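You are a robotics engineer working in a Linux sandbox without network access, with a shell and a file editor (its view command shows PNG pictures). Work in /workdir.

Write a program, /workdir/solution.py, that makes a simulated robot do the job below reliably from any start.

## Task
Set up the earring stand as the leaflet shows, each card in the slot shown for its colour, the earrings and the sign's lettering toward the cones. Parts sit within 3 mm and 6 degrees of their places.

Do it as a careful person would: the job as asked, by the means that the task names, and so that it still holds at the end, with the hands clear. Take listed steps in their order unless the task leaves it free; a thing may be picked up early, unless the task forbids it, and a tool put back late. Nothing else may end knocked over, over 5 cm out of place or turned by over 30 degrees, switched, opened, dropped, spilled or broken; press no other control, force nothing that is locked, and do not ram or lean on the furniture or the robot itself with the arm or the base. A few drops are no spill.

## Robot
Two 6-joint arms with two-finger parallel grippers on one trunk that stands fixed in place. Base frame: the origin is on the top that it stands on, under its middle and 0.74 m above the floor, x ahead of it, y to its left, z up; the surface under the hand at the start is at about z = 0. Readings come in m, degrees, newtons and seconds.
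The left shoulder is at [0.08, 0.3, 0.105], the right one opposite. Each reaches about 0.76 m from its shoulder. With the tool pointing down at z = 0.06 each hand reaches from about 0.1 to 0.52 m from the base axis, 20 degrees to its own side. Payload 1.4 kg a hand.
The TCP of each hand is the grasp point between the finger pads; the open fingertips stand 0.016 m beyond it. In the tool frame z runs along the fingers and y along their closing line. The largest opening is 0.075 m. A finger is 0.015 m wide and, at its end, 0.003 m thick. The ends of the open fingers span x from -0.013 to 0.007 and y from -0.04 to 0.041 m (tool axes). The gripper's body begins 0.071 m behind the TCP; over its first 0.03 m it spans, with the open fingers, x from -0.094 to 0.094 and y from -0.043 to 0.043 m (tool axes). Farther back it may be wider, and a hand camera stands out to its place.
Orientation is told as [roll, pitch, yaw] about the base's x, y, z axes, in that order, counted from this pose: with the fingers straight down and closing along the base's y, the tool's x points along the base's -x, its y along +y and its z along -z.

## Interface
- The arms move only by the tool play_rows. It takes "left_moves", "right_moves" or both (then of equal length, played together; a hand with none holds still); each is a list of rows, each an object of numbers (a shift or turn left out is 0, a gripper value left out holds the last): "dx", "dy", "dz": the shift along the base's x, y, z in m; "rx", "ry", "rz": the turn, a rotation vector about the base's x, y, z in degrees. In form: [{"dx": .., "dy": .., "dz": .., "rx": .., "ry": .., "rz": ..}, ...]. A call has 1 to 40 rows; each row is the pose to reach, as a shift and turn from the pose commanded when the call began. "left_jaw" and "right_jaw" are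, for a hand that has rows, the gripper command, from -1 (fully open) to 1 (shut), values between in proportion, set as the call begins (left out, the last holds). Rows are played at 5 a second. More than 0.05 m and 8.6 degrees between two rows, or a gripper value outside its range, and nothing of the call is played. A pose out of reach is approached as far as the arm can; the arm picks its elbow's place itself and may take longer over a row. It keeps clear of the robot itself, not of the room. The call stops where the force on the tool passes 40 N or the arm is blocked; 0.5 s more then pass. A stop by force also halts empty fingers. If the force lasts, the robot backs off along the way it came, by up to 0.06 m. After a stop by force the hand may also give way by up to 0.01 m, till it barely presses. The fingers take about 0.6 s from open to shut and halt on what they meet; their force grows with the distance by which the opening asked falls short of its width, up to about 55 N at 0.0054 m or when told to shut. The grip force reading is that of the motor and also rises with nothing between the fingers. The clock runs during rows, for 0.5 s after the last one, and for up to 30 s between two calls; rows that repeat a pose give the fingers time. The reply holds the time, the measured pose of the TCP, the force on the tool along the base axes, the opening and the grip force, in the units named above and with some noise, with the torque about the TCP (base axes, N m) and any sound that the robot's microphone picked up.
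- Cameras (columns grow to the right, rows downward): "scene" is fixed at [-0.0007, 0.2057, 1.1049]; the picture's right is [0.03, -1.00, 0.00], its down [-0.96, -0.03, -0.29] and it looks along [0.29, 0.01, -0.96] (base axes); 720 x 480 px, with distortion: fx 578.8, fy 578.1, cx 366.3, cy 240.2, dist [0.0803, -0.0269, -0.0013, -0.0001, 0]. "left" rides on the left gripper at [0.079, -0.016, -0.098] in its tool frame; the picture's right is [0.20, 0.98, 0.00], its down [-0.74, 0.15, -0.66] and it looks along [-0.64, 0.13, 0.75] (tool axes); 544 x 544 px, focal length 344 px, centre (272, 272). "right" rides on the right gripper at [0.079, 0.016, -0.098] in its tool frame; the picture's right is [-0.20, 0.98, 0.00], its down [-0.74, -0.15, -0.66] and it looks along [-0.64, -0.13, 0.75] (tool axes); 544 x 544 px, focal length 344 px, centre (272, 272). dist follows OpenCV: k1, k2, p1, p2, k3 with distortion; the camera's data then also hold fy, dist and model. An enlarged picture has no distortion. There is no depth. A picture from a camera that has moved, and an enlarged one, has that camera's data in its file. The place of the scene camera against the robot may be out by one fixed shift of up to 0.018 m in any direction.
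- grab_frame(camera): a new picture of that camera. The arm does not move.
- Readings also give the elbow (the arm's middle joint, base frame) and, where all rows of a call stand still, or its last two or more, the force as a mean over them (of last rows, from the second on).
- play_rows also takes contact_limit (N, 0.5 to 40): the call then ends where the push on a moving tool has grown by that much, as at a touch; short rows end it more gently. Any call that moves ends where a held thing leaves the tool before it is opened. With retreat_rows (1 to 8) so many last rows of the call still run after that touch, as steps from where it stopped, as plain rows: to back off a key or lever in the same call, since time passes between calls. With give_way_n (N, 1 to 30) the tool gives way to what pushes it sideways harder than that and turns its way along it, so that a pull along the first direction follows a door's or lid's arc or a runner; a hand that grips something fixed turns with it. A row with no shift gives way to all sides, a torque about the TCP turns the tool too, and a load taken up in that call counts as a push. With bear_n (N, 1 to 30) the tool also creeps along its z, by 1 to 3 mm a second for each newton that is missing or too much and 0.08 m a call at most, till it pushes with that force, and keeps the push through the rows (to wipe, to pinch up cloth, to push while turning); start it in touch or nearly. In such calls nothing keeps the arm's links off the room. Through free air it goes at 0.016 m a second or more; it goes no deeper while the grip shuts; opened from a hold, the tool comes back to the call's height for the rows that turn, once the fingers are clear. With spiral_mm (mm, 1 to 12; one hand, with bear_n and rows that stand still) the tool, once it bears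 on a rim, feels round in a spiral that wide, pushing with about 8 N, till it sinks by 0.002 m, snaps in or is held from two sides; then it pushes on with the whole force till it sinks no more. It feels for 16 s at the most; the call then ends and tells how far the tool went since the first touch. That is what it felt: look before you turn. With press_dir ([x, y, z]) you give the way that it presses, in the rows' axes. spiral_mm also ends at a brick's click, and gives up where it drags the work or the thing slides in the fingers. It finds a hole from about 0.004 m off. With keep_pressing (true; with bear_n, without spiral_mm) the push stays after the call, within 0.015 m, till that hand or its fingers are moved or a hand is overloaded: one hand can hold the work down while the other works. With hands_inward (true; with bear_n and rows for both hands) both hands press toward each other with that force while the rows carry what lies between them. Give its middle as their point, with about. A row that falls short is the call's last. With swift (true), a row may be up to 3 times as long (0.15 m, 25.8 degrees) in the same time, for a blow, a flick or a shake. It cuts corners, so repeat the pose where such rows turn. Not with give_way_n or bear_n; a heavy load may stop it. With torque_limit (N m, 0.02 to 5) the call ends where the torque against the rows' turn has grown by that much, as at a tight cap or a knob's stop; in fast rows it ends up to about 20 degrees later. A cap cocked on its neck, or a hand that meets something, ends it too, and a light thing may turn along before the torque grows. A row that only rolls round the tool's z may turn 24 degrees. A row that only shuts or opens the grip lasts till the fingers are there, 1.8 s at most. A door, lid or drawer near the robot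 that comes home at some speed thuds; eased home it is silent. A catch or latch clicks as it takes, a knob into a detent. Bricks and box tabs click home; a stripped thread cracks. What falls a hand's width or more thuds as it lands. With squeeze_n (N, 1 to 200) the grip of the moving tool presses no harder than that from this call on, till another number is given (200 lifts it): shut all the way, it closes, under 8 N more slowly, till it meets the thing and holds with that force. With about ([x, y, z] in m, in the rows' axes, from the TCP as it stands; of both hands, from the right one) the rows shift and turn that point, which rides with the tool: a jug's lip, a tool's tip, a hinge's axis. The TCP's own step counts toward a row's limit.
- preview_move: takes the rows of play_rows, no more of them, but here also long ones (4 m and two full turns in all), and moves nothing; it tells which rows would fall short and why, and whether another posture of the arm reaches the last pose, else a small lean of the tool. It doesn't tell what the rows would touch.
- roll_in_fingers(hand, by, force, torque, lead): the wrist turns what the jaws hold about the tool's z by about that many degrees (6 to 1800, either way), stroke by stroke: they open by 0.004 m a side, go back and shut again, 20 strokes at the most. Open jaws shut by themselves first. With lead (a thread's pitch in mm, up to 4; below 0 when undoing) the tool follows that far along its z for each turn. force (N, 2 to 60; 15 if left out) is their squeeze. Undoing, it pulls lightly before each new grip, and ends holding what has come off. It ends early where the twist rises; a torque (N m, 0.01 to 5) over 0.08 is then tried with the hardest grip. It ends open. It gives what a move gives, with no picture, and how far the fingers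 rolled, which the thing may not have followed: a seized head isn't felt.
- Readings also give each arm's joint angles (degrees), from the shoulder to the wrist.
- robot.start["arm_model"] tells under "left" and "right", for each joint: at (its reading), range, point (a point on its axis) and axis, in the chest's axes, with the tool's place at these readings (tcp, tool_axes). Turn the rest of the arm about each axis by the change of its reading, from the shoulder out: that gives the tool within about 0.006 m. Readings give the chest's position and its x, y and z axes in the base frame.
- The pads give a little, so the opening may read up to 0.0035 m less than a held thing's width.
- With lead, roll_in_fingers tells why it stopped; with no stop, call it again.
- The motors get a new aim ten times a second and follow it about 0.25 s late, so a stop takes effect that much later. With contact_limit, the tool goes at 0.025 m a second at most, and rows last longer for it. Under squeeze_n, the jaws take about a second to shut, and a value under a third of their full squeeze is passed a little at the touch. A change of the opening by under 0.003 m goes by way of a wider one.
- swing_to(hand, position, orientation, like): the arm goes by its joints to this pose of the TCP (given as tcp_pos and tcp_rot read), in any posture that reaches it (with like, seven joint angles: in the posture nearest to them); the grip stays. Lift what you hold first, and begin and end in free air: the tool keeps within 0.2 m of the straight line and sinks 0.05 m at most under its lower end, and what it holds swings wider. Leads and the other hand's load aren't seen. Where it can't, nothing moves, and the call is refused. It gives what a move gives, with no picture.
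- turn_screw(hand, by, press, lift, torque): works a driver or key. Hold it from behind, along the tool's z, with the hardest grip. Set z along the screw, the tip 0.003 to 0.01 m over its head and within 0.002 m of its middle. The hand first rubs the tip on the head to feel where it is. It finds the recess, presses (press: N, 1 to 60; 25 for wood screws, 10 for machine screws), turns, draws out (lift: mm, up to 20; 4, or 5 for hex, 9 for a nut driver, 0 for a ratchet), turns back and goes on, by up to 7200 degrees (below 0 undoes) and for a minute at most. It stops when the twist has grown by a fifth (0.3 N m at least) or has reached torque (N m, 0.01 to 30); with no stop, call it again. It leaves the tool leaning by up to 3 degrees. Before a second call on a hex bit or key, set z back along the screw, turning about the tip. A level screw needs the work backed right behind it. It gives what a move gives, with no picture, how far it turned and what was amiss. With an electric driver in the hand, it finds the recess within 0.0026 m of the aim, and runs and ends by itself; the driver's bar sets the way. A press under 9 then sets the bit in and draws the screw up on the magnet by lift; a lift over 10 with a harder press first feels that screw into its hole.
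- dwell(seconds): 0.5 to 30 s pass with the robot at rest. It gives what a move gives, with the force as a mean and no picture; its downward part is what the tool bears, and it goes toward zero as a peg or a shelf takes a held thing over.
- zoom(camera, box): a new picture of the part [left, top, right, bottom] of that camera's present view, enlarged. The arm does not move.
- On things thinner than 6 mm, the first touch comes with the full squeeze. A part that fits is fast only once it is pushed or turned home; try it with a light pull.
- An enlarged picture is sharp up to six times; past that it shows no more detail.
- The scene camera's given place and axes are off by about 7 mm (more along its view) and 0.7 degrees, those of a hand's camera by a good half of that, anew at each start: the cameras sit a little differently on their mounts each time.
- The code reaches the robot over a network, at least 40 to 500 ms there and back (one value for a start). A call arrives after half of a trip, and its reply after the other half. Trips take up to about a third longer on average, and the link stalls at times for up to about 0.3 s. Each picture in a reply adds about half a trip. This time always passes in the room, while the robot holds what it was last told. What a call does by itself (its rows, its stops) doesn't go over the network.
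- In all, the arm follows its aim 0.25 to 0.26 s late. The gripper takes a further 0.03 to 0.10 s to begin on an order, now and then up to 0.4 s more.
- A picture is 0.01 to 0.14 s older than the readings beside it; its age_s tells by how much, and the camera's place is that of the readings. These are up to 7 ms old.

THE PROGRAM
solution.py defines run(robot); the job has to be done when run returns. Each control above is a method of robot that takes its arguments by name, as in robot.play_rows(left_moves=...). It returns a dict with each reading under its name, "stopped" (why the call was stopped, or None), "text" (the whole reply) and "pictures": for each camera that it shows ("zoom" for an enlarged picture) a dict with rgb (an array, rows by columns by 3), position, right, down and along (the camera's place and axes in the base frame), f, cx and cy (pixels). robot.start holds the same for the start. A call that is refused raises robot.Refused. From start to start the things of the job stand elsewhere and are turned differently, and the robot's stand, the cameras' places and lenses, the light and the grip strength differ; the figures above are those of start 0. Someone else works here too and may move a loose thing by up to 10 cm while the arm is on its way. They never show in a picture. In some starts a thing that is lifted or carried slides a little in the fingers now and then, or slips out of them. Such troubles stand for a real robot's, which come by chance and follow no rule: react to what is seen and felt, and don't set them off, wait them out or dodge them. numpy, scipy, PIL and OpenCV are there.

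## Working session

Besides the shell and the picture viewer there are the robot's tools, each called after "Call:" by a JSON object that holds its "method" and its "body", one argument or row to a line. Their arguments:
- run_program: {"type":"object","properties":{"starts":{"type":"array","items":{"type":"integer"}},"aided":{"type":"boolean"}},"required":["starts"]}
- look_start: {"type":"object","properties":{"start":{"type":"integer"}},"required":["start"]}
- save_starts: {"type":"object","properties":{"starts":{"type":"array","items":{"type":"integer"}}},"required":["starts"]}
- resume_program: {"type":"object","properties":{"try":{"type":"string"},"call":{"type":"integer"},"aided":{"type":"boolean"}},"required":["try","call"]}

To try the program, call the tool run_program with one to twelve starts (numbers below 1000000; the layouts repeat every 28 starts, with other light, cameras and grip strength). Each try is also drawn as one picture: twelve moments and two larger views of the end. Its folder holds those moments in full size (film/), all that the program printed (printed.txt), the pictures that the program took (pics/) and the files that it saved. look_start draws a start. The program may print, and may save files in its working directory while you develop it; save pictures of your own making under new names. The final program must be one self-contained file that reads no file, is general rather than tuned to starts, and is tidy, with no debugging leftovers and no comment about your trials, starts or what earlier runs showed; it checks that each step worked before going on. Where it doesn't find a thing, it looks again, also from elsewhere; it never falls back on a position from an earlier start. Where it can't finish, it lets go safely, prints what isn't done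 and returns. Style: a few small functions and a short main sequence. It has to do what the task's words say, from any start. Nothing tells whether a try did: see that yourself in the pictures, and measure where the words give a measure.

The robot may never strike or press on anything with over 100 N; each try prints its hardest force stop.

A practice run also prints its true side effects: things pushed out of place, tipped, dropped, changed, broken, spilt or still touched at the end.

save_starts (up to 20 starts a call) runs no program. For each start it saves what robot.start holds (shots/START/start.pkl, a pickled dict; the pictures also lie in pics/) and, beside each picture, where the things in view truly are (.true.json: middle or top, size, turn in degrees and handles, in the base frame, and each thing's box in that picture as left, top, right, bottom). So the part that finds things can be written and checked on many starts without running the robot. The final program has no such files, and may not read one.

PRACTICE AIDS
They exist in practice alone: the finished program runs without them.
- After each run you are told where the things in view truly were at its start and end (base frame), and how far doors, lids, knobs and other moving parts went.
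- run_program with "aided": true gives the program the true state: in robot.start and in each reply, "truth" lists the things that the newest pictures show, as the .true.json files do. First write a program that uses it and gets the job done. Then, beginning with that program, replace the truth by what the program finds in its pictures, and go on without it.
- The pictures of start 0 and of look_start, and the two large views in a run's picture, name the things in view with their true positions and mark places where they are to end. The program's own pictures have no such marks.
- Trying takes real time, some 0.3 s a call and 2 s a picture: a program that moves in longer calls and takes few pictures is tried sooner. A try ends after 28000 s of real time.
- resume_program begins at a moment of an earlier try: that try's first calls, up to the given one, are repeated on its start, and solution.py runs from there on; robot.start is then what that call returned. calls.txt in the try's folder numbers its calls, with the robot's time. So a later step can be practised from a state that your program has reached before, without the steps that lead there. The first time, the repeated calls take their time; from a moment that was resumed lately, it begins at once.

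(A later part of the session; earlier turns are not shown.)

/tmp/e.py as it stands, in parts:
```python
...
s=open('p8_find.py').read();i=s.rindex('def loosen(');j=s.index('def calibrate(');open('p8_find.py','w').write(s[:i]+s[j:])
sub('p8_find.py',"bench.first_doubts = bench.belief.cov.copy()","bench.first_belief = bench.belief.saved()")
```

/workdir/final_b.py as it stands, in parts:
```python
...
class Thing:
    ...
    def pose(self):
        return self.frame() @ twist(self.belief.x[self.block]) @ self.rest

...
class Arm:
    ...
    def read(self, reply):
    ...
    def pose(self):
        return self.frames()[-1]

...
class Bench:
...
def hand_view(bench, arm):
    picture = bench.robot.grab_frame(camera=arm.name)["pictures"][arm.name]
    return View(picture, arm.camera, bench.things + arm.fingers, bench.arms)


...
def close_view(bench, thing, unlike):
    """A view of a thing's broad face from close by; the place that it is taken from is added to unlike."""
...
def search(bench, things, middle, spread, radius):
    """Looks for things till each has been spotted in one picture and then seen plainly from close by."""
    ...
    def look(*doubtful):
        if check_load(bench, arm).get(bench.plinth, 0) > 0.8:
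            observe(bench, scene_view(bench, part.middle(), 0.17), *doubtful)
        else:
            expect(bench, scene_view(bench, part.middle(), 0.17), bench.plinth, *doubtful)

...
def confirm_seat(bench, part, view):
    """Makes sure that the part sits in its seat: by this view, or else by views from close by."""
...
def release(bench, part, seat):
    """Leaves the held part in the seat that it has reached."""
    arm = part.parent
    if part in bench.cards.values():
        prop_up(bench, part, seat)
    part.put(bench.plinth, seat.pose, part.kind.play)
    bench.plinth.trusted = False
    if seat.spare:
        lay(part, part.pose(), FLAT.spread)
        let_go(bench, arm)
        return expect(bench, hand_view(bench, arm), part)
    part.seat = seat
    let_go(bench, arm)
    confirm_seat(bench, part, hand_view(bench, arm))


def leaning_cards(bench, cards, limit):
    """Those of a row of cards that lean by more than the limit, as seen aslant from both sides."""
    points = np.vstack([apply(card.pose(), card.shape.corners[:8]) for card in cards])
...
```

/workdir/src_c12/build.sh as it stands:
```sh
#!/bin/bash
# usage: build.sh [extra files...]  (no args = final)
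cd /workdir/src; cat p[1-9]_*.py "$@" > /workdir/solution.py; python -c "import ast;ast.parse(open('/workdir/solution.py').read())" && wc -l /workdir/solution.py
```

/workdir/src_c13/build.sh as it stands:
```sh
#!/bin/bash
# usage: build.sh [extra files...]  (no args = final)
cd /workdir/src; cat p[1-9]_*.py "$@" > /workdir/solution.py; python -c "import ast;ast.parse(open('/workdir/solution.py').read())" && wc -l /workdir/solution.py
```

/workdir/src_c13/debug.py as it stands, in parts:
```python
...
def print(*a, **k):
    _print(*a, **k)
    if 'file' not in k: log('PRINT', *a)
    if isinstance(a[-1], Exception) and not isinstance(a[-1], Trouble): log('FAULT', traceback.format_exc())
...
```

```bash
cd /workdir; f=$(find runs/031_start277 -name log.txt); n=$(grep -n "INSERT rail" $f | sed -n 2p | cut -d: -f1); tail -n +$n $f | grep -E "ov[0-9]|INSERT|TAKE|PRINT|rub|jaws" | cut -c1-210 | head -50; grep -n "rail" src/p2_kit.py | cut -c1-200; grep -n "def wider_doubts" -A12 src/p8_find.py
```

```text
[225|759|44] INSERT rail
[227|776|45]   ov82 left plin90 card50 part58 side43 *rail88 rail85 cone14 sign72 rel [ 3.1 -9.4 40.9  0.9 -0.7  0.1]
[228|779|45]   ov83 scene plin99 part20 side29 rail41 gree93 rel [ 3.1 -9.4 40.9  0.9 -0.7  0.1]
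[230|783|45]   ov84 left plin93 card29 part48 side81 *rail89 rail99 sign59 rel [ 0.6  0.6 16.6 -0.3 -0.7  0.1]
[231|785|46]   ov85 scene plin95 part13 side24 rail63 cone100 oran100 blac99 gree100 pink100 rel [ 0.6  0.6 17.2 -0.3 -0.5  0.1]
[233|793|46]      l 10 rub err [-1.1  0.8  1.1] F [0.5, 0.0, -0.2] op 21.6 rel [ 0.4 -1.9  8.1 -0.2 -0.1  0.1] 
[234|798|46]      l 5 rub err [-1.4  1.3  2.5] F [2.0, -1.0, 4.7] op 21.6 rel [ 1.6 -1.2  2.3 -0.2 -0.4 -0. ] 
[235|802|46]      l 5 rub err [-1.5  1.9  6.3] F [1.1, -0.5, 4.5] op 21.6 rel [ 1.9 -1.6  2.2  0.1 -0.   0. ] 
[236|804|46]   ov86 left plin89 part73 side63 *rail85 rail99 sign54 rel [ 2.3 -1.4  1.7  0.2 -0.4  0.1]
[237|807|46]      jaws l 48.0 -> 47.9 0.1
[239|810|47]   ov87 left plin93 card35 part45 side91 side48 rail90 cone5 sign64 gree38 *rail82 rel [ 1.  -0.3 -0.3  2.2 -0.  -0. ]
[240|815|47] TAKE yellow card right at [ 0.  0. 62.] z [-0.7  0.  -0.7] x [ 0.7 -0.  -0.7]
[241|816|47]      jaws r 27.5 -> 27.0 0.0
[243|822|48]   ov88 right plin75 card97 side74 side90 rail22 rail67 cone93 cone92 *yell79 blue100 blac100 red 97 whit84 gree95 pink63 
[246|827|48]      jaws r 0.0 -> 1.2 27.2
[248|831|48]   ov89 right plin89 card87 side96 side92 rail53 rail100 cone100 cone87 blue100 blac100 red 97 whit100 gree93 pink58 *yell100 
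[248|831|48] INSERT yellow card
[250|843|48]   ov90 right side26 rail85 *yell93 rel [  2.4 -15.2  46.7  -1.5   5.1   3.4]
[251|844|48]   ov91 scene *plin79 part65 side49 side40 rail14 rail64 sign94 yell100 rel [  1.7 -15.2  45.7  -1.4   5.3   3.6]
[253|848|49]   ov92 right card73 side20 rail91 rail45 *yell88 rel [-0.3 -1.7 19.  -0.2  0.5 -0. ]
[254|850|49]   ov93 scene *plin84 part68 side90 side43 rail14 rail76 cone69 sign93 yell87 gree100 rel [ 1.2  3.9 19.1 -0.1  0.6 -0. ]
[257|860|49]      r 10 rub err [ 0.7 -2.   4.7] F [1.1, 2.7, 3.6] op 1.2 rel [-1.6  2.   8.6 -0.   0.6  0.1] 
[261|875|49]      r 24 rub err [ 1.  -1.5  5.3] F [-0.5, 0.4, 0.6] op 1.2 rel [-1.3  1.   8.  -0.2  0.5  0. ] 
[263|879|49]   ov94 right card62 side58 rail21 rail77 *yell77 rel [-0.8  0.3 13.7  0.2  0.   0.1]
[264|883|50]   ov95 scene *plin76 part75 side9 side22 rail28 rail38 cone82 sign85 *yell86 gree100 rel [-2.6  0.4 18.4  0.2  0.3  0.6]
[267|891|50]      r 10 rub err [ 1.6 -2.5 11.3] F [-0.9, -0.1, 2.6] op 1.2 rel [-3.   1.6 13.7 -0.5  1.4 -0.1] 
[271|905|50]      r 24 rub err [ 2.3 -3.2  9.2] F [0.5, -1.6, 2.2] op 1.2 rel [-3.1  1.8 13.2 -0.4  1.4 -0.3] 
[273|909|50]   ov96 right card86 side41 rail19 rail35 *yell81 rel [-5.1  2.1 14.9  0.3  1.9 -0.4]
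[274|911|51]   ov97 scene *plin86 part74 side7 side28 rail30 rail50 cone82 sign94 *yell84 gree100 rel [-2.6  1.5 18.8  0.3  1.3  0.2]
[277|921|51]      r 10 rub err [-0.1 -1.1 12.9] F [-2.0, -1.7, 3.3] op 1.2 rel [-1.9  0.9 17.2 -0.8  1.1  0. ] 
[281|938|51]      r 24 rub err [ 1.2 -1.9 13.4] F [-0.5, -0.8, 3.5] op 1.2 rel [-3.5  1.7 17.4 -0.7  1.5 -0.2] 
[283|941|51]   ov98 right card84 side38 rail21 rail53 *yell86 rel [-3.8  1.8 18.1 -1.   1.5  0.4]
[284|943|51]   ov99 scene *plin89 part59 side8 side23 rail33 rail64 cone75 sign81 *yell86 gree100 rel [-2.7  1.3 18.8 -1.2  1.3  0.4]
[287|953|51]      r 10 rub err [ 0.9 -1.9 14. ] F [-0.5, -1.1, 4.6] op 1.2 rel [-2.2  0.9 18.2 -0.8  1.4  0.1] 
[291|967|51]      r 24 rub err [ 0.2 -0.2  7.1] F [1.0, 0.1, 2.6] op 1.2 rel [-1.3  0.3 11.  -0.3  0.8  0.1] 
[292|968|51] PRINT Trying again: the yellow card didn't go in
[293|970|51]      jaws l 73.9 -> 73.7 0.0
[294|971|51]   ov100 right card84 side93 rail37 rail66 *yell93 
[296|987|52]   ov101 scene *plin24 card86 part26 side17 rail35 yell12 blue99 oran94 blac71 red 100 whit100 pink95 
[298|996|53]   ov102 left *plin76 card4 part58 side9 rail1 rail20 
[298|996|53] INSERT yellow card
[301|1014|53]   ov103 right side21 rail8 rail49 *yell95 rel [ -2.2 -17.   38.   -6.4  11.6   1. ]
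[302|1016|54]   ov104 scene *plin58 part31 side12 side14 rail14 rail17 sign57 yell58 rel [ -2.2 -17.   38.   -6.4  11.6   1. ]
[302|1016|54] PRINT Trying again: the goal is out of reach
[303|1018|54]      jaws l 75.0 -> 73.7 0.1
[304|1019|54]   ov105 right side19 rail4 rail43 *yell100 
[306|1033|54]   ov106 scene *plin27 card89 part17 side15 rail23 yell82 blue99 oran100 blac90 red 96 whit100 pink89 
[308|1041|55]   ov107 left *plin67 part97 side16 side7 rail2 rail26 sign96 
[310|1047|55]   ov108 left *plin87 card87 side4 side35 rail1 rail15 cone54 sign100 
[312|1063|56] TAKE yellow card left at [ -0.  -10.6  58.8] z [ 0.   1.  -0.3] x [0.  0.3 1. ]
22:def wider_doubts(bench, thing):
23-    """How far a thing may have slid: in the fingers, in its seat or rack, or on the table."""
24-    if thing.parent in bench.arms:
25-        return (6, 0.5, 6, 1, 8, 1), (3, 1, 3, 10, 5, 10), (20, 0.5, 20, 1, 20, 1)
26-    if thing.parent:
27-        return [thing.kind.play] + [(3, 3, 6, 4, 4, 2)] * bool(thing.seat or thing.failures)
28-    return [(8, 8, 0.1, 0.1, 0.1, 6)] + [(5, 5, 8, 8, 8, 4)] * any(rest.spread is ASKEW for rest in thing.rests)
29-
30-
31-def observe(bench, view, *wanted):
32-    """Corrects the belief by a picture. Tells for each thing that should show how well it matched."""
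33-    belief, known = bench.belief, [thing for thing in bench.placed() if thing.eyes and thing is not bench.leaflet]
34-    match = align(view, known) if known else {}
```

```bash
cd /workdir; python - <<'E'
import glob,re
for f in sorted(glob.glob('runs/0[23]*/**/log.txt',recursive=True))[-50:]:
    L=open(f).read().split('\n');out=[]
    for i,l in enumerate(L):
        if 'INSERT rail' in l:
            j=i+1;seq=[];opened=False
            while j<len(L) and not re.search('TAKE|INSERT|ROUTE|RECOVER',L[j]):
                if 'jaws' in L[j]: opened=True
                m=re.search(r'\*rail(\d+).*rel \[(.*)\]',L[j])
                if opened and m: v=m.group(2).split();seq.append(m.group(1)+'(x%s z%s)'%(v[0],v[2]))
                j+=1
            out.append(' '.join(seq))
    print(f.split('/')[1],' | '.join(out))
E
```

```text
024_start172 80(x0.6 z0.2) | 72(x-4.1 z-0.2) 98(x0.1 z4.2) 34(x0.7 z0.3) 93(x0.1 z4.) | 85(x0.7 z0.3)
024_start174 81(x-0.4 z0.2) | 77(x0.3 z-0.1)
024_start176 78(x-3.4 z-4.5) 96(x-0.3 z0.) 98(x0. z0.2) | 57(x0.3 z-0.1) 94(x0.5 z0.1)
024_start178 84(x0.1 z0.3) | 75(x0. z0.1)
025_start169 73(x0.2 z-0.1) 96(x0.4 z-0.1) | 69(x-0.2 z-0.1) 81(x0.1 z0.1)
025_start171 56(x-0.1 z-0.1) 79(x0.5 z-0.1) | 77(x-0.3 z0.2)
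025_start173 86(x0. z-0.) | 79(x-0.2 z-0.1)
025_start175 88(x-0.3 z0.) | 83(x-0.1 z0.1)
025_start179 51(x-0. z-0.) 98(x-0.5 z0.3) | 87(x0.1 z-0.)
025_start181 81(x0.3 z0.1) | 70(x0.1 z0.1) 73(x0.1 z0.3)
025_start183 93(x-0.4 z0.) | 81(x-0.5 z0.1)
025_start185 82(x-0. z0.2) | 79(x0.1 z0.)
025_start187 89(x0.3 z0.) | 82(x0.1 z-0.1)
025_start189 94(x-0.2 z0.) | 80(x0.1 z0.)
026_start191 84(x0. z-0.1) | 68(x0. z0.1) 94(x0.1 z0.)
026_start193 77(x-2.5 z-4.5) 95(x0.4 z0.3) 97(x0.4 z0.1) | 91(x0.2 z0.1)
026_start195 82(x0.1 z-0.1) | 71(x0.2 z-0.2) 81(x-0.3 z0.)
026_start205 68(x0.3 z0.) 76(x0.4 z0.) | 75(x-0.1 z-0.1)
026_start207 78(x0.4 z-0.) | 86(x0.3 z-0.)
026_start208 80(x-0.4 z-0.1) |  | 76(x0.1 z0.2)
026_start210 79(x-0.2 z-0.2) | 91(x-2. z-2.5) 82(x0.3 z0.2)
026_start212 83(x0.6 z-0.1) | 72(x-0.3 z-0.1) 77(x-0.2 z-0.)
026_start214 78(x-0.3 z-0.1) | 75(x0.3 z0.) 79(x0.2 z0.2)
026_start215 85(x-0. z0.1) | 69(x0. z-0.2) 82(x0. z0.2)
027_start216 76(x0.1 z0.1) | 73(x0.5 z0.) 97(x0.4 z0.2)
027_start217  | 88(x0.2 z0.) | 86(x0.2 z0.1)
027_start218 89(x-2.7 z-2.3) 97(x-0.5 z0.2) | 52(x-0.1 z0.1) 92(x-0.3 z0.2)
027_start220 89(x0.3 z-0.) | 78(x0.3 z0.1)
027_start222 73(x-1.7 z0.3) 86(x0.1 z0.2) | 89(x-0.1 z0.1)
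027_start224 61(x0.3 z0.1) 74(x-0. z0.5) | 95(x1.9 z-6.2) 92(x0.5 z0.2) 81(x0.5 z0.2)
027_start227 51(x-0.1 z0.1) 77(x-0.4 z0.) | 77(x0.2 z4.1) 31(x-0.1 z-0.2) 72(x-0.3 z2.) 95(x0.6 z5.3) | 82(x-0.1 z-0.2)
027_start230 
027_start233 68(x0.5 z0.2) 85(x0.5 z0.3) | 71(x0.3 z0.1) 94(x0.2 z0.3)
027_start235 75(x0. z0.1) | 85(x0.2 z0.1)
027_start240 
027_start243 84(x-0.2 z-0.1) |  | 73(x0.2 z0.1) 98(x0.2 z-0.)
030_start262 81(x-1.3 z1.7) | 84(x-0.1 z-0.2)
030_start266 81(x0.6 z-0.) | 80(x3. z0.5) 68(x0.3 z0.4) 78(x0.5 z0.5)
030_start271 82(x-0.7 z-0.1) | 52(x8.9 z0.) 78(x-0.4 z0.5)
030_start275 86(x-0.3 z0.2) | 82(x-0.5 z-0.)
031_start255  | 91(x-1.5 z4.6) 90(x0.3 z3.5) 71(x-0.2 z0.8) 80(x0.9 z4.2) | 77(x0.1 z0.2) | 80(x-0.1 z0.2)
031_start262 83(x0.2 z-0.1) | 82(x0.1 z-0.2)
031_start264 84(x0.1 z-0.2) | 77(x-0.1 z-0.1)
031_start266 78(x0.2 z-0.) | 74(x3. z0.3) 82(x0.8 z0.4)
031_start271 81(x0.2 z0.) | 70(x0.6 z0.1) 72(x0.1 z0.2)
031_start273 88(x0.2 z0.1) | 89(x-0. z0.2)
031_start276 70(x0.1 z-0.1) 78(x0.4 z0.1) | 69(x0.4 z-0.2) 83(x0.3 z-0.1)
031_start277 87(x-0.2 z0.1) | 82(x1. z-0.3)
031_start278 78(x-2.1 z0.1) | 67(x0.2 z0.1) 64(x-0.1 z0.2) 82(x0.2 z0.2)
031_start279 68(x0.5 z-0.) 97(x0.5 z0.2) | 72(x0. z-0.) 78(x0. z0.1)
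```

```bash
cd /workdir/src; export OMP_NUM_THREADS=1; python - <<'E'
p='p9_job.py';s=open(p).read()
a='''    """Leaves the held part in the seat that it has reached."""'''
b='''    """Leaves the held part in the seat that it has reached. A rail can stick high in its notches, so it gets a second look."""'''
assert a in s;s=s.replace(a,b)
a='''    confirm_seat(bench, part, hand_view(bench, arm))

'''
b='''    confirm_seat(bench, part, hand_view(bench, arm))
    if part in bench.rails:
        confirm_seat(bench, part, close_view(bench, part, [arm.camera.pose()[:3, 3]]))

'''
assert s.count(a)==1;s=s.replace(a,b)
open(p,'w').write(s)
E
./build.sh; diff ../final_b.py ../solution.py; timeout 400 python t4.py 19 2>&1 | tail -5; ./build.sh
```

```text
2371 /workdir/solution.py
2113c2113
<     """Leaves the held part in the seat that it has reached."""
---
>     """Leaves the held part in the seat that it has reached. A rail can stick high in its notches, so it gets a second look."""
2125a2126,2127
>     if part in bench.rails:
>         confirm_seat(bench, part, close_view(bench, part, [arm.camera.pose()[:3, 3]]))
The stand is set up.
19 31 2086 227 sid:inf sid:l1 sid:l1 rai:l3 rai:l2 yel:rl17 blu:r3 ora:l6 bla:r7 bla:r7 red:l5 whi:l3 gre:r5 pin:r1 sig:lr9 con:r4 con:l3
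2371 /workdir/solution.py
```

Call:
{"method": "run_program", "body": {
  "starts": [292,293,294,295,296,297,298,299,300,301,302,303]
}}

```text
start 292: the program ran to its end; ended at 1404 s after 668 calls; force stops 0; side effects: none; picture: runs/033_start292/film.png
truly, at the start (base frame, m): slate plinth middle [0.302, 0.131, 0.018], turned -93.0 degrees; stepped side middle [0.438, 0.518, 0.112], turned 1.0 degrees; slotted rail middle [0.301, 0.44, 0.022], turned -89.0 degrees; ring cone middle [0.14, 0.124, 0.027], turned -93.0 degrees; stepped side middle [0.441, 0.374, 0.112], turned 1.0 degrees; slotted rail middle [0.183, 0.488, 0.02], turned -63.0 degrees; ring cone middle [0.484, -0.063, 0.027], turned 59.0 degrees; red display card middle [0.408, -0.188, 0.044], turned -90.0 degrees; white display card middle [0.328, -0.244, 0.044], turned -90.0 degrees; green display card middle [0.408, -0.076, 0.044], turned -90.0 degrees; pink display card middle [0.328, -0.132, 0.044], turned -90.0 degrees; yellow display card middle [0.328, -0.188, 0.044], turned -90.0 degrees; blue display card middle [0.408, -0.244, 0.044], turned -90.0 degrees; orange display card middle [0.328, -0.076, 0.044], turned -90.0 degrees; black display card middle [0.408, -0.132, 0.044], turned -90.0 degrees; earring sign middle [0.369, 0.441, 0.033], turned -89.0 degrees
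truly, at the end (base frame, m): slate plinth middle [0.302, 0.131, 0.018], turned -93.0 degrees; stepped side middle [0.318, 0.01, 0.107], turned -93.0 degrees; slotted rail middle [0.334, 0.129, 0.11], turned 87.0 degrees; ring cone middle [0.239, 0.191, 0.049], turned -127.0 degrees; stepped side middle [0.331, 0.249, 0.107], turned -93.0 degrees; slotted rail middle [0.286, 0.132, 0.06], turned 87.0 degrees; ring cone middle [0.233, 0.078, 0.049], turned 55.0 degrees; red display card middle [0.286, 0.217, 0.093], turned -93.0 degrees; white display card middle [0.283, 0.161, 0.093], turned -93.0 degrees; green display card middle [0.28, 0.104, 0.093], turned -93.0 degrees; pink display card middle [0.277, 0.049, 0.093], turned -93.0 degrees; yellow display card middle [0.333, 0.213, 0.143], turned -93.0 degrees; blue display card middle [0.33, 0.156, 0.143], turned -93.0 degrees; orange display card middle [0.328, 0.101, 0.143], turned -93.0 degrees; black display card middle [0.325, 0.046, 0.143], turned -93.0 degrees; earring sign middle [0.372, 0.127, 0.203], turned -93.0 degrees
The stand is set up.

start 293: the program ran to its end; ended at 986 s after 540 calls; force stops 0; side effects: none; picture: runs/033_start293/film.png
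truly, at the start (base frame, m): slate plinth middle [0.304, 0.24, 0.018], turned -90.0 degrees; stepped side middle [0.451, 0.635, 0.112], turned 1.0 degrees; slotted rail middle [0.607, 0.607, 0.013], turned 82.0 degrees; ring cone middle [0.137, 0.17, 0.027], turned 31.0 degrees; stepped side middle [0.454, 0.491, 0.112], turned 1.0 degrees; slotted rail middle [0.154, 0.462, 0.019], turned -160.0 degrees; ring cone middle [0.438, 0.101, 0.027], turned 31.0 degrees; red display card middle [0.408, -0.088, 0.044], turned -90.0 degrees; white display card middle [0.328, -0.144, 0.044], turned -90.0 degrees; green display card middle [0.408, 0.024, 0.044], turned -90.0 degrees; pink display card middle [0.328, -0.032, 0.044], turned -90.0 degrees; yellow display card middle [0.328, -0.088, 0.044], turned -90.0 degrees; blue display card middle [0.408, -0.144, 0.044], turned -90.0 degrees; orange display card middle [0.328, 0.024, 0.044], turned -90.0 degrees; black display card middle [0.408, -0.032, 0.044], turned -90.0 degrees; earring sign middle [0.383, 0.559, 0.033], turned -89.0 degrees
truly, at the end (base frame, m): slate plinth middle [0.304, 0.24, 0.018], turned -90.0 degrees; stepped side middle [0.327, 0.12, 0.107], turned -90.0 degrees; slotted rail middle [0.336, 0.24, 0.11], turned -90.0 degrees; ring cone middle [0.238, 0.184, 0.049], turned -125.0 degrees; stepped side middle [0.327, 0.36, 0.107], turned -90.0 degrees; slotted rail middle [0.288, 0.241, 0.06], turned -90.0 degrees; ring cone middle [0.238, 0.296, 0.049], turned 90.0 degrees; red display card middle [0.284, 0.325, 0.093], turned -90.0 degrees; white display card middle [0.283, 0.269, 0.093], turned -90.0 degrees; green display card middle [0.283, 0.213, 0.093], turned -90.0 degrees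; pink display card middle [0.284, 0.157, 0.093], turned -90.0 degrees; yellow display card middle [0.331, 0.324, 0.143], turned -90.0 degrees; blue display card middle [0.332, 0.268, 0.143], turned -90.0 degrees; orange display card middle [0.331, 0.212, 0.143], turned -90.0 degrees; black display card middle [0.332, 0.155, 0.143], turned -90.0 degrees; earring sign middle [0.375, 0.241, 0.203], turned -90.0 degrees
The stand is set up.

start 294: the program ran to its end; ended at 1234 s after 674 calls; force stops 0; side effects: none; picture: runs/033_start294/film.png
truly, at the start (base frame, m): slate plinth middle [0.319, 0.054, 0.018], turned -90.0 degrees; stepped side middle [0.447, 0.43, 0.112], turned 0.0 degrees; slotted rail middle [0.238, 0.4, 0.022], turned -84.0 degrees; ring cone middle [0.16, -0.152, 0.027], turned 93.0 degrees; stepped side middle [0.447, 0.286, 0.112], turned 0.0 degrees; slotted rail middle [0.148, 0.296, 0.013], turned 86.0 degrees; ring cone middle [0.516, -0.186, 0.01], turned -111.0 degrees; red display card middle [0.408, -0.288, 0.044], turned -90.0 degrees; white display card middle [0.328, -0.344, 0.044], turned -90.0 degrees; green display card middle [0.408, -0.176, 0.044], turned -90.0 degrees; pink display card middle [0.328, -0.232, 0.044], turned -90.0 degrees; yellow display card middle [0.328, -0.288, 0.044], turned -90.0 degrees; blue display card middle [0.408, -0.344, 0.044], turned -90.0 degrees; orange display card middle [0.328, -0.176, 0.044], turned -90.0 degrees; black display card middle [0.408, -0.232, 0.044], turned -90.0 degrees; earring sign middle [0.377, 0.355, 0.033], turned -90.0 degrees
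truly, at the end (base frame, m): slate plinth middle [0.319, 0.054, 0.018], turned -90.0 degrees; stepped side middle [0.342, -0.066, 0.107], turned -90.0 degrees; slotted rail middle [0.303, 0.054, 0.06], turned 90.0 degrees; ring cone middle [0.253, -0.003, 0.049], turned -63.0 degrees; stepped side middle [0.341, 0.174, 0.107], turned -90.0 degrees; slotted rail middle [0.351, 0.054, 0.11], turned 90.0 degrees; ring cone middle [0.252, 0.109, 0.049], turned -162.0 degrees; red display card middle [0.298, 0.138, 0.093], turned -90.0 degrees; white display card middle [0.298, 0.082, 0.093], turned -90.0 degrees; green display card middle [0.298, 0.026, 0.093], turned -90.0 degrees; pink display card middle [0.299, -0.03, 0.093], turned -90.0 degrees; yellow display card middle [0.346, 0.139, 0.143], turned -90.0 degrees; blue display card middle [0.346, 0.082, 0.143], turned -90.0 degrees; orange display card middle [0.346, 0.027, 0.143], turned -90.0 degrees; black display card middle [0.351, -0.03, 0.143], turned -90.0 degrees; earring sign middle [0.389, 0.054, 0.203], turned -90.0 degrees
Trying again: the black card isn't where it was
Trying again: the black card isn't where it was
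Trying again: the black card isn't where it was
Trying again: the black card isn't where it was
The stand is set up.

start 295: the program ran to its end; ended at 1312 s after 588 calls; force stops 0; side effects: none; picture: runs/033_start295/film.png
truly, at the start (base frame, m): slate plinth middle [0.306, 0.082, 0.018], turned 10.0 degrees; stepped side middle [0.464, 0.457, 0.112], turned -6.0 degrees; slotted rail middle [0.315, 0.506, 0.022], turned -98.0 degrees; ring cone middle [0.547, -0.156, 0.011], turned 110.0 degrees; stepped side middle [0.451, 0.314, 0.112], turned -6.0 degrees; slotted rail middle [0.252, 0.402, 0.022], turned -96.0 degrees; ring cone middle [0.114, -0.139, 0.027], turned 113.0 degrees; red display card middle [0.408, -0.238, 0.044], turned -90.0 degrees; white display card middle [0.328, -0.294, 0.044], turned -90.0 degrees; green display card middle [0.408, -0.126, 0.044], turned -90.0 degrees; pink display card middle [0.328, -0.182, 0.044], turned -90.0 degrees; yellow display card middle [0.328, -0.238, 0.044], turned -90.0 degrees; blue display card middle [0.408, -0.294, 0.044], turned -90.0 degrees; orange display card middle [0.328, -0.126, 0.044], turned -90.0 degrees; black display card middle [0.408, -0.182, 0.044], turned -90.0 degrees; earring sign middle [0.387, 0.389, 0.033], turned -96.0 degrees
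truly, at the end (base frame, m): slate plinth middle [0.306, 0.082, 0.018], turned 10.0 degrees; stepped side middle [0.421, 0.124, 0.107], turned 10.0 degrees; slotted rail middle [0.301, 0.114, 0.11], turned -171.0 degrees; ring cone middle [0.372, 0.026, 0.049], turned 8.0 degrees; stepped side middle [0.184, 0.084, 0.107], turned 10.0 degrees; slotted rail middle [0.309, 0.067, 0.06], turned -171.0 degrees; ring cone middle [0.261, 0.007, 0.049], turned 62.0 degrees; red display card middle [0.227, 0.048, 0.093], turned 9.0 degrees; white display card middle [0.282, 0.057, 0.093], turned 9.0 degrees; green display card middle [0.337, 0.067, 0.093], turned 9.0 degrees; pink display card middle [0.393, 0.076, 0.093], turned 9.0 degrees; yellow display card middle [0.218, 0.095, 0.143], turned 9.0 degrees; blue display card middle [0.274, 0.105, 0.143], turned 9.0 degrees; orange display card middle [0.329, 0.114, 0.143], turned 9.0 degrees; black display card middle [0.384, 0.123, 0.143], turned 9.0 degrees; earring sign middle [0.294, 0.152, 0.203], turned 9.0 degrees
The stand is set up.

start 296: the program ran to its end; ended at 972 s after 529 calls; force stops 0; side effects: none; picture: runs/033_start296/film.png
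truly, at the start (base frame, m): slate plinth middle [0.251, -0.079, 0.018], turned 20.0 degrees; stepped side middle [0.44, 0.339, 0.112], turned 1.0 degrees; slotted rail middle [0.303, 0.262, 0.022], turned -89.0 degrees; ring cone middle [0.154, -0.435, 0.027], turned -100.0 degrees; stepped side middle [0.442, 0.195, 0.112], turned 1.0 degrees; slotted rail middle [0.216, 0.298, 0.022], turned -73.0 degrees; ring cone middle [0.543, -0.421, 0.027], turned -124.0 degrees; red display card middle [0.408, -0.388, 0.044], turned -90.0 degrees; white display card middle [0.328, -0.444, 0.044], turned -90.0 degrees; green display card middle [0.408, -0.276, 0.044], turned -90.0 degrees; pink display card middle [0.328, -0.332, 0.044], turned -90.0 degrees; yellow display card middle [0.328, -0.388, 0.044], turned -90.0 degrees; blue display card middle [0.408, -0.444, 0.044], turned -90.0 degrees; orange display card middle [0.328, -0.276, 0.044], turned -90.0 degrees; black display card middle [0.408, -0.332, 0.044], turned -90.0 degrees; earring sign middle [0.371, 0.263, 0.033], turned -89.0 degrees
truly, at the end (base frame, m): slate plinth middle [0.251, -0.079, 0.018], turned 20.0 degrees; stepped side middle [0.357, -0.017, 0.107], turned 20.0 degrees; slotted rail middle [0.24, -0.049, 0.11], turned 20.0 degrees; ring cone middle [0.327, -0.122, 0.049], turned -81.0 degrees; stepped side middle [0.131, -0.098, 0.107], turned 20.0 degrees; slotted rail middle [0.256, -0.094, 0.06], turned 20.0 degrees; ring cone middle [0.221, -0.159, 0.049], turned -58.0 degrees; red display card middle [0.178, -0.126, 0.093], turned 20.0 degrees; white display card middle [0.232, -0.107, 0.093], turned 20.0 degrees; green display card middle [0.283, -0.089, 0.093], turned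 20.0 degrees; pink display card middle [0.337, -0.069, 0.093], turned 20.0 degrees; yellow display card middle [0.163, -0.081, 0.143], turned 20.0 degrees; blue display card middle [0.216, -0.062, 0.143], turned 20.0 degrees; orange display card middle [0.268, -0.044, 0.143], turned 20.0 degrees; black display card middle [0.322, -0.024, 0.143], turned 20.0 degrees; earring sign middle [0.227, -0.012, 0.203], turned 20.0 degrees
The stand is set up.

start 297: the program ran to its end; ended at 1941 s after 858 calls; force stops 0; side effects: none; picture: runs/033_start297/film.png
truly, at the start (base frame, m): slate plinth middle [0.284, 0.203, 0.018], turned 173.0 degrees; stepped side middle [0.447, 0.63, 0.112], turned 0.0 degrees; slotted rail middle [0.309, 0.555, 0.022], turned -90.0 degrees; ring cone middle [0.598, -0.172, 0.027], turned -12.0 degrees; stepped side middle [0.447, 0.486, 0.112], turned 0.0 degrees; slotted rail middle [0.142, 0.546, 0.019], turned -161.0 degrees; ring cone middle [0.144, -0.053, 0.027], turned 158.0 degrees; red display card middle [0.408, -0.088, 0.044], turned -90.0 degrees; white display card middle [0.328, -0.144, 0.044], turned -90.0 degrees; green display card middle [0.408, 0.024, 0.044], turned -90.0 degrees; pink display card middle [0.328, -0.032, 0.044], turned -90.0 degrees; yellow display card middle [0.328, -0.088, 0.044], turned -90.0 degrees; blue display card middle [0.408, -0.144, 0.044], turned -90.0 degrees; orange display card middle [0.328, 0.024, 0.044], turned -90.0 degrees; black display card middle [0.408, -0.032, 0.044], turned -90.0 degrees; earring sign middle [0.377, 0.555, 0.033], turned -90.0 degrees
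truly, at the end (base frame, m): slate plinth middle [0.284, 0.203, 0.018], turned 173.0 degrees; stepped side middle [0.162, 0.195, 0.107], turned 173.0 degrees; slotted rail middle [0.28, 0.171, 0.11], turned 173.0 degrees; ring cone middle [0.348, 0.262, 0.049], turned -177.0 degrees; stepped side middle [0.4, 0.166, 0.107], turned 173.0 degrees; slotted rail middle [0.286, 0.218, 0.06], turned 173.0 degrees; ring cone middle [0.237, 0.276, 0.049], turned -106.0 degrees; red display card middle [0.37, 0.212, 0.093], turned 173.0 degrees; white display card middle [0.315, 0.219, 0.093], turned 173.0 degrees; green display card middle [0.259, 0.226, 0.093], turned 173.0 degrees; pink display card middle [0.203, 0.233, 0.093], turned 173.0 degrees; yellow display card middle [0.365, 0.165, 0.143], turned 173.0 degrees; blue display card middle [0.308, 0.172, 0.143], turned 173.0 degrees; orange display card middle [0.253, 0.179, 0.143], turned 173.0 degrees; black display card middle [0.198, 0.187, 0.143], turned 173.0 degrees; earring sign middle [0.275, 0.133, 0.203], turned 173.0 degrees
Trying again: the left arm was stopped: stopped in row 29 (left hand): the held thing left the tool; the commanded pose is now the measured one
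Trying again: the green card isn't where it was
Trying again: the left arm was stopped: stopped in row 11 (left hand): the held thing left the tool; the commanded pose is now the measured one
Trying again: the cone isn't where it was
Trying again: the right arm was stopped: stopped in row 26 (right hand): the held thing left the tool; the commanded pose is now the measured one
The stand is set up.

start 298: the program ran to its end; ended at 1248 s after 669 calls; force stops 0; side effects: none; picture: runs/033_start298/film.png
truly, at the start (base frame, m): slate plinth middle [0.328, 0.137, 0.018], turned -97.0 degrees; stepped side middle [0.445, 0.542, 0.112], turned -5.0 degrees; slotted rail middle [0.301, 0.479, 0.022], turned -95.0 degrees; ring cone middle [0.09, -0.169, 0.027], turned -112.0 degrees; stepped side middle [0.433, 0.399, 0.112], turned -5.0 degrees; slotted rail middle [0.237, 0.541, 0.022], turned 83.0 degrees; ring cone middle [0.272, -0.16, 0.036], turned -75.0 degrees; red display card middle [0.408, -0.188, 0.044], turned -90.0 degrees; white display card middle [0.328, -0.244, 0.044], turned -90.0 degrees; green display card middle [0.408, -0.076, 0.044], turned -90.0 degrees; pink display card middle [0.328, -0.132, 0.044], turned -90.0 degrees; yellow display card middle [0.328, -0.188, 0.044], turned -90.0 degrees; blue display card middle [0.408, -0.244, 0.044], turned -90.0 degrees; orange display card middle [0.328, -0.076, 0.044], turned -90.0 degrees; black display card middle [0.408, -0.132, 0.044], turned -90.0 degrees; earring sign middle [0.369, 0.473, 0.033], turned -95.0 degrees
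truly, at the end (base frame, m): slate plinth middle [0.328, 0.137, 0.018], turned -97.0 degrees; stepped side middle [0.337, 0.015, 0.107], turned -97.0 degrees; slotted rail middle [0.313, 0.139, 0.06], turned 83.0 degrees; ring cone middle [0.257, 0.089, 0.049], turned -5.0 degrees; stepped side middle [0.365, 0.253, 0.107], turned -97.0 degrees; slotted rail middle [0.36, 0.133, 0.11], turned -97.0 degrees; ring cone middle [0.27, 0.2, 0.049], turned 101.0 degrees; red display card middle [0.318, 0.223, 0.093], turned -97.0 degrees; white display card middle [0.311, 0.166, 0.093], turned -97.0 degrees; green display card middle [0.305, 0.112, 0.093], turned -97.0 degrees; pink display card middle [0.299, 0.056, 0.093], turned -97.0 degrees; yellow display card middle [0.365, 0.218, 0.143], turned -97.0 degrees; blue display card middle [0.359, 0.162, 0.143], turned -97.0 degrees; orange display card middle [0.353, 0.106, 0.143], turned -97.0 degrees; black display card middle [0.346, 0.05, 0.143], turned -97.0 degrees; earring sign middle [0.398, 0.128, 0.203], turned -97.0 degrees
Trying again: the rail doesn't sit in its place
The stand is set up.

start 299: the program ran to its end; ended at 1349 s after 685 calls; force stops 0; side effects: none; picture: runs/033_start299/film.png
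truly, at the start (base frame, m): slate plinth middle [0.304, 0.24, 0.018], turned -90.0 degrees; stepped side middle [0.447, 0.63, 0.112], turned 0.0 degrees; slotted rail middle [0.309, 0.555, 0.022], turned -90.0 degrees; ring cone middle [0.462, -0.139, 0.036], turned 97.0 degrees; stepped side middle [0.447, 0.486, 0.112], turned 0.0 degrees; slotted rail middle [0.151, 0.471, 0.019], turned 32.0 degrees; ring cone middle [0.168, 0.123, 0.027], turned -53.0 degrees; red display card middle [0.408, -0.088, 0.044], turned -90.0 degrees; white display card middle [0.328, -0.144, 0.044], turned -90.0 degrees; green display card middle [0.408, 0.024, 0.044], turned -90.0 degrees; pink display card middle [0.328, -0.032, 0.044], turned -90.0 degrees; yellow display card middle [0.328, -0.088, 0.044], turned -90.0 degrees; blue display card middle [0.408, -0.144, 0.044], turned -90.0 degrees; orange display card middle [0.328, 0.024, 0.044], turned -90.0 degrees; black display card middle [0.408, -0.032, 0.044], turned -90.0 degrees; earring sign middle [0.377, 0.555, 0.033], turned -90.0 degrees
truly, at the end (base frame, m): slate plinth middle [0.304, 0.24, 0.018], turned -90.0 degrees; stepped side middle [0.326, 0.12, 0.107], turned -90.0 degrees; slotted rail middle [0.336, 0.24, 0.11], turned 90.0 degrees; ring cone middle [0.238, 0.296, 0.049], turned 99.0 degrees; stepped side middle [0.327, 0.36, 0.107], turned -90.0 degrees; slotted rail middle [0.288, 0.24, 0.06], turned -90.0 degrees; ring cone middle [0.238, 0.184, 0.049], turned -101.0 degrees; red display card middle [0.283, 0.324, 0.093], turned -90.0 degrees; white display card middle [0.284, 0.267, 0.093], turned -90.0 degrees; green display card middle [0.283, 0.212, 0.093], turned -90.0 degrees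; pink display card middle [0.283, 0.156, 0.093], turned -90.0 degrees; yellow display card middle [0.332, 0.324, 0.143], turned -90.0 degrees; blue display card middle [0.332, 0.268, 0.143], turned -90.0 degrees; orange display card middle [0.331, 0.212, 0.143], turned -90.0 degrees; black display card middle [0.331, 0.156, 0.143], turned -90.0 degrees; earring sign middle [0.374, 0.24, 0.203], turned -90.0 degrees
Trying again: the rail didn't go in
Trying again: the rail isn't where it was
The stand is set up.

start 300: the program ran to its end; ended at 1322 s after 673 calls; force stops 0; side effects: none; picture: runs/033_start300/film.png
truly, at the start (base frame, m): slate plinth middle [0.339, 0.293, 0.018], turned -179.0 degrees; stepped side middle [0.447, 0.63, 0.112], turned 0.0 degrees; slotted rail middle [0.284, 0.54, 0.022], turned -88.0 degrees; ring cone middle [0.127, -0.117, 0.027], turned 152.0 degrees; stepped side middle [0.447, 0.486, 0.112], turned 0.0 degrees; slotted rail middle [0.134, 0.487, 0.013], turned 96.0 degrees; ring cone middle [0.429, 0.164, 0.027], turned 61.0 degrees; red display card middle [0.408, -0.088, 0.044], turned -90.0 degrees; white display card middle [0.328, -0.144, 0.044], turned -90.0 degrees; green display card middle [0.408, 0.024, 0.044], turned -90.0 degrees; pink display card middle [0.328, -0.032, 0.044], turned -90.0 degrees; yellow display card middle [0.328, -0.088, 0.044], turned -90.0 degrees; blue display card middle [0.408, -0.144, 0.044], turned -90.0 degrees; orange display card middle [0.328, 0.024, 0.044], turned -90.0 degrees; black display card middle [0.408, -0.032, 0.044], turned -90.0 degrees; earring sign middle [0.377, 0.555, 0.033], turned -90.0 degrees
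truly, at the end (base frame, m): slate plinth middle [0.339, 0.293, 0.018], turned -179.0 degrees; stepped side middle [0.22, 0.267, 0.107], turned -179.0 degrees; slotted rail middle [0.34, 0.261, 0.11], turned -179.0 degrees; ring cone middle [0.281, 0.357, 0.049], turned -15.0 degrees; stepped side middle [0.46, 0.273, 0.107], turned -179.0 degrees; slotted rail middle [0.338, 0.309, 0.06], turned 1.0 degrees; ring cone middle [0.394, 0.36, 0.049], turned -28.0 degrees; red display card middle [0.422, 0.315, 0.093], turned -179.0 degrees; white display card middle [0.366, 0.314, 0.093], turned -179.0 degrees; green display card middle [0.311, 0.312, 0.093], turned -178.0 degrees; pink display card middle [0.255, 0.311, 0.093], turned -179.0 degrees; yellow display card middle [0.424, 0.267, 0.143], turned -178.0 degrees; blue display card middle [0.368, 0.266, 0.143], turned -179.0 degrees; orange display card middle [0.312, 0.265, 0.143], turned -179.0 degrees; black display card middle [0.256, 0.263, 0.143], turned -179.0 degrees; earring sign middle [0.34, 0.222, 0.203], turned -179.0 degrees
The stand is set up.

start 301: the program ran to its end; ended at 1067 s after 541 calls; force stops 0; side effects: none; picture: runs/033_start301/film.png
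truly, at the start (base frame, m): slate plinth middle [0.247, 0.05, 0.018], turned 21.0 degrees; stepped side middle [0.447, 0.43, 0.112], turned 0.0 degrees; slotted rail middle [0.309, 0.355, 0.022], turned -90.0 degrees; ring cone middle [0.29, -0.205, 0.036], turned 134.0 degrees; stepped side middle [0.447, 0.286, 0.112], turned 0.0 degrees; slotted rail middle [0.211, 0.426, 0.022], turned -75.0 degrees; ring cone middle [0.273, -0.276, 0.036], turned -77.0 degrees; red display card middle [0.408, -0.288, 0.044], turned -90.0 degrees; white display card middle [0.328, -0.344, 0.044], turned -90.0 degrees; green display card middle [0.408, -0.176, 0.044], turned -90.0 degrees; pink display card middle [0.328, -0.232, 0.044], turned -90.0 degrees; yellow display card middle [0.328, -0.288, 0.044], turned -90.0 degrees; blue display card middle [0.408, -0.344, 0.044], turned -90.0 degrees; orange display card middle [0.328, -0.176, 0.044], turned -90.0 degrees; black display card middle [0.408, -0.232, 0.044], turned -90.0 degrees; earring sign middle [0.377, 0.355, 0.033], turned -90.0 degrees
truly, at the end (base frame, m): slate plinth middle [0.247, 0.05, 0.018], turned 21.0 degrees; stepped side middle [0.127, 0.029, 0.107], turned 21.0 degrees; slotted rail middle [0.235, 0.081, 0.11], turned -159.0 degrees; ring cone middle [0.322, 0.008, 0.049], turned -67.0 degrees; stepped side middle [0.351, 0.115, 0.107], turned 21.0 degrees; slotted rail middle [0.252, 0.036, 0.06], turned -159.0 degrees; ring cone middle [0.218, -0.032, 0.049], turned -8.0 degrees; red display card middle [0.176, 0.001, 0.093], turned 21.0 degrees; white display card middle [0.228, 0.021, 0.093], turned 21.0 degrees; green display card middle [0.281, 0.042, 0.093], turned 21.0 degrees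; pink display card middle [0.333, 0.062, 0.093], turned 21.0 degrees; yellow display card middle [0.158, 0.046, 0.143], turned 21.0 degrees; blue display card middle [0.21, 0.066, 0.143], turned 21.0 degrees; orange display card middle [0.263, 0.087, 0.143], turned 21.0 degrees; black display card middle [0.315, 0.106, 0.143], turned 21.0 degrees; earring sign middle [0.221, 0.116, 0.203], turned 21.0 degrees
The stand is set up.

start 302: the program ran to its end; ended at 1495 s after 790 calls; force stops 0; side effects: none; picture: runs/033_start302/film.png
truly, at the start (base frame, m): slate plinth middle [0.236, -0.057, 0.018], turned 84.0 degrees; stepped side middle [0.45, 0.333, 0.112], turned -3.0 degrees; slotted rail middle [0.318, 0.371, 0.022], turned -108.0 degrees; ring cone middle [0.408, -0.048, 0.027], turned 56.0 degrees; stepped side middle [0.442, 0.189, 0.112], turned -3.0 degrees; slotted rail middle [0.186, 0.303, 0.019], turned 75.0 degrees; ring cone middle [0.142, -0.451, 0.027], turned 37.0 degrees; red display card middle [0.408, -0.388, 0.044], turned -90.0 degrees; green display card middle [0.408, -0.276, 0.044], turned -90.0 degrees; pink display card middle [0.328, -0.332, 0.044], turned -90.0 degrees; yellow display card middle [0.328, -0.388, 0.044], turned -90.0 degrees; blue display card middle [0.408, -0.444, 0.044], turned -90.0 degrees; orange display card middle [0.328, -0.276, 0.044], turned -90.0 degrees; black display card middle [0.408, -0.332, 0.044], turned -90.0 degrees; earring sign middle [0.376, 0.261, 0.033], turned -93.0 degrees; rail board middle [0.338, 0.263, 0.014], turned -93.0 degrees
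truly, at the end (base frame, m): slate plinth middle [0.236, -0.057, 0.018], turned 84.0 degrees; stepped side middle [0.2, -0.173, 0.107], turned 84.0 degrees; slotted rail middle [0.251, -0.059, 0.06], turned 84.0 degrees; ring cone middle [0.307, -0.008, 0.049], turned 31.0 degrees; stepped side middle [0.226, 0.065, 0.107], turned 84.0 degrees; slotted rail middle [0.203, -0.053, 0.11], turned 84.0 degrees; ring cone middle [0.295, -0.119, 0.049], turned 98.0 degrees; red display card middle [0.246, -0.142, 0.093], turned 84.0 degrees; white display card middle [0.252, -0.087, 0.093], turned 84.0 degrees; green display card middle [0.258, -0.032, 0.093], turned 84.0 degrees; pink display card middle [0.265, 0.024, 0.093], turned 84.0 degrees; yellow display card middle [0.199, -0.137, 0.143], turned 84.0 degrees; blue display card middle [0.206, -0.082, 0.143], turned 84.0 degrees; orange display card middle [0.211, -0.025, 0.143], turned 84.0 degrees; black display card middle [0.218, 0.03, 0.143], turned 84.0 degrees; earring sign middle [0.165, -0.049, 0.203], turned 84.0 degrees
Trying again: the rail isn't where it was
Trying again: the right arm was stopped: stopped in row 13 (right hand): the held thing left the tool; the commanded pose is now the measured one
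The stand is set up.

start 303: the program ran to its end; ended at 1786 s after 747 calls; force stops 0; side effects: none; picture: runs/033_start303/film.png
truly, at the start (base frame, m): slate plinth middle [0.337, 0.138, 0.018], turned 146.0 degrees; stepped side middle [0.448, 0.541, 0.112], turned 1.0 degrees; slotted rail middle [0.326, 0.481, 0.022], turned -98.0 degrees; ring cone middle [0.58, -0.17, 0.027], turned -167.0 degrees; stepped side middle [0.45, 0.397, 0.112], turned 1.0 degrees; slotted rail middle [0.229, 0.495, 0.022], turned -99.0 degrees; ring cone middle [0.46, -0.328, 0.027], turned 150.0 degrees; red display card middle [0.408, -0.188, 0.044], turned -90.0 degrees; white display card middle [0.328, -0.244, 0.044], turned -90.0 degrees; green display card middle [0.408, -0.076, 0.044], turned -90.0 degrees; pink display card middle [0.328, -0.132, 0.044], turned -90.0 degrees; yellow display card middle [0.328, -0.188, 0.044], turned -90.0 degrees; blue display card middle [0.408, -0.244, 0.044], turned -90.0 degrees; orange display card middle [0.328, -0.076, 0.044], turned -90.0 degrees; black display card middle [0.408, -0.132, 0.044], turned -90.0 degrees; earring sign middle [0.379, 0.465, 0.033], turned -89.0 degrees
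truly, at the end (base frame, m): slate plinth middle [0.337, 0.138, 0.018], turned 146.0 degrees; stepped side middle [0.423, 0.051, 0.107], turned 146.0 degrees; slotted rail middle [0.346, 0.15, 0.06], turned 146.0 degrees; ring cone middle [0.328, 0.224, 0.049], turned 56.0 degrees; stepped side middle [0.225, 0.187, 0.107], turned 146.0 degrees; slotted rail middle [0.319, 0.111, 0.11], turned 146.0 degrees; ring cone middle [0.421, 0.161, 0.049], turned 113.0 degrees; red display card middle [0.418, 0.107, 0.093], turned 146.0 degrees; white display card middle [0.371, 0.139, 0.093], turned 146.0 degrees; green display card middle [0.326, 0.17, 0.093], turned 146.0 degrees; pink display card middle [0.28, 0.202, 0.093], turned 146.0 degrees; yellow display card middle [0.391, 0.067, 0.143], turned 146.0 degrees; blue display card middle [0.344, 0.099, 0.143], turned 146.0 degrees; orange display card middle [0.299, 0.13, 0.143], turned 146.0 degrees; black display card middle [0.252, 0.162, 0.143], turned 146.0 degrees; earring sign middle [0.298, 0.079, 0.203], turned 146.0 degrees
The stand is set up.
```

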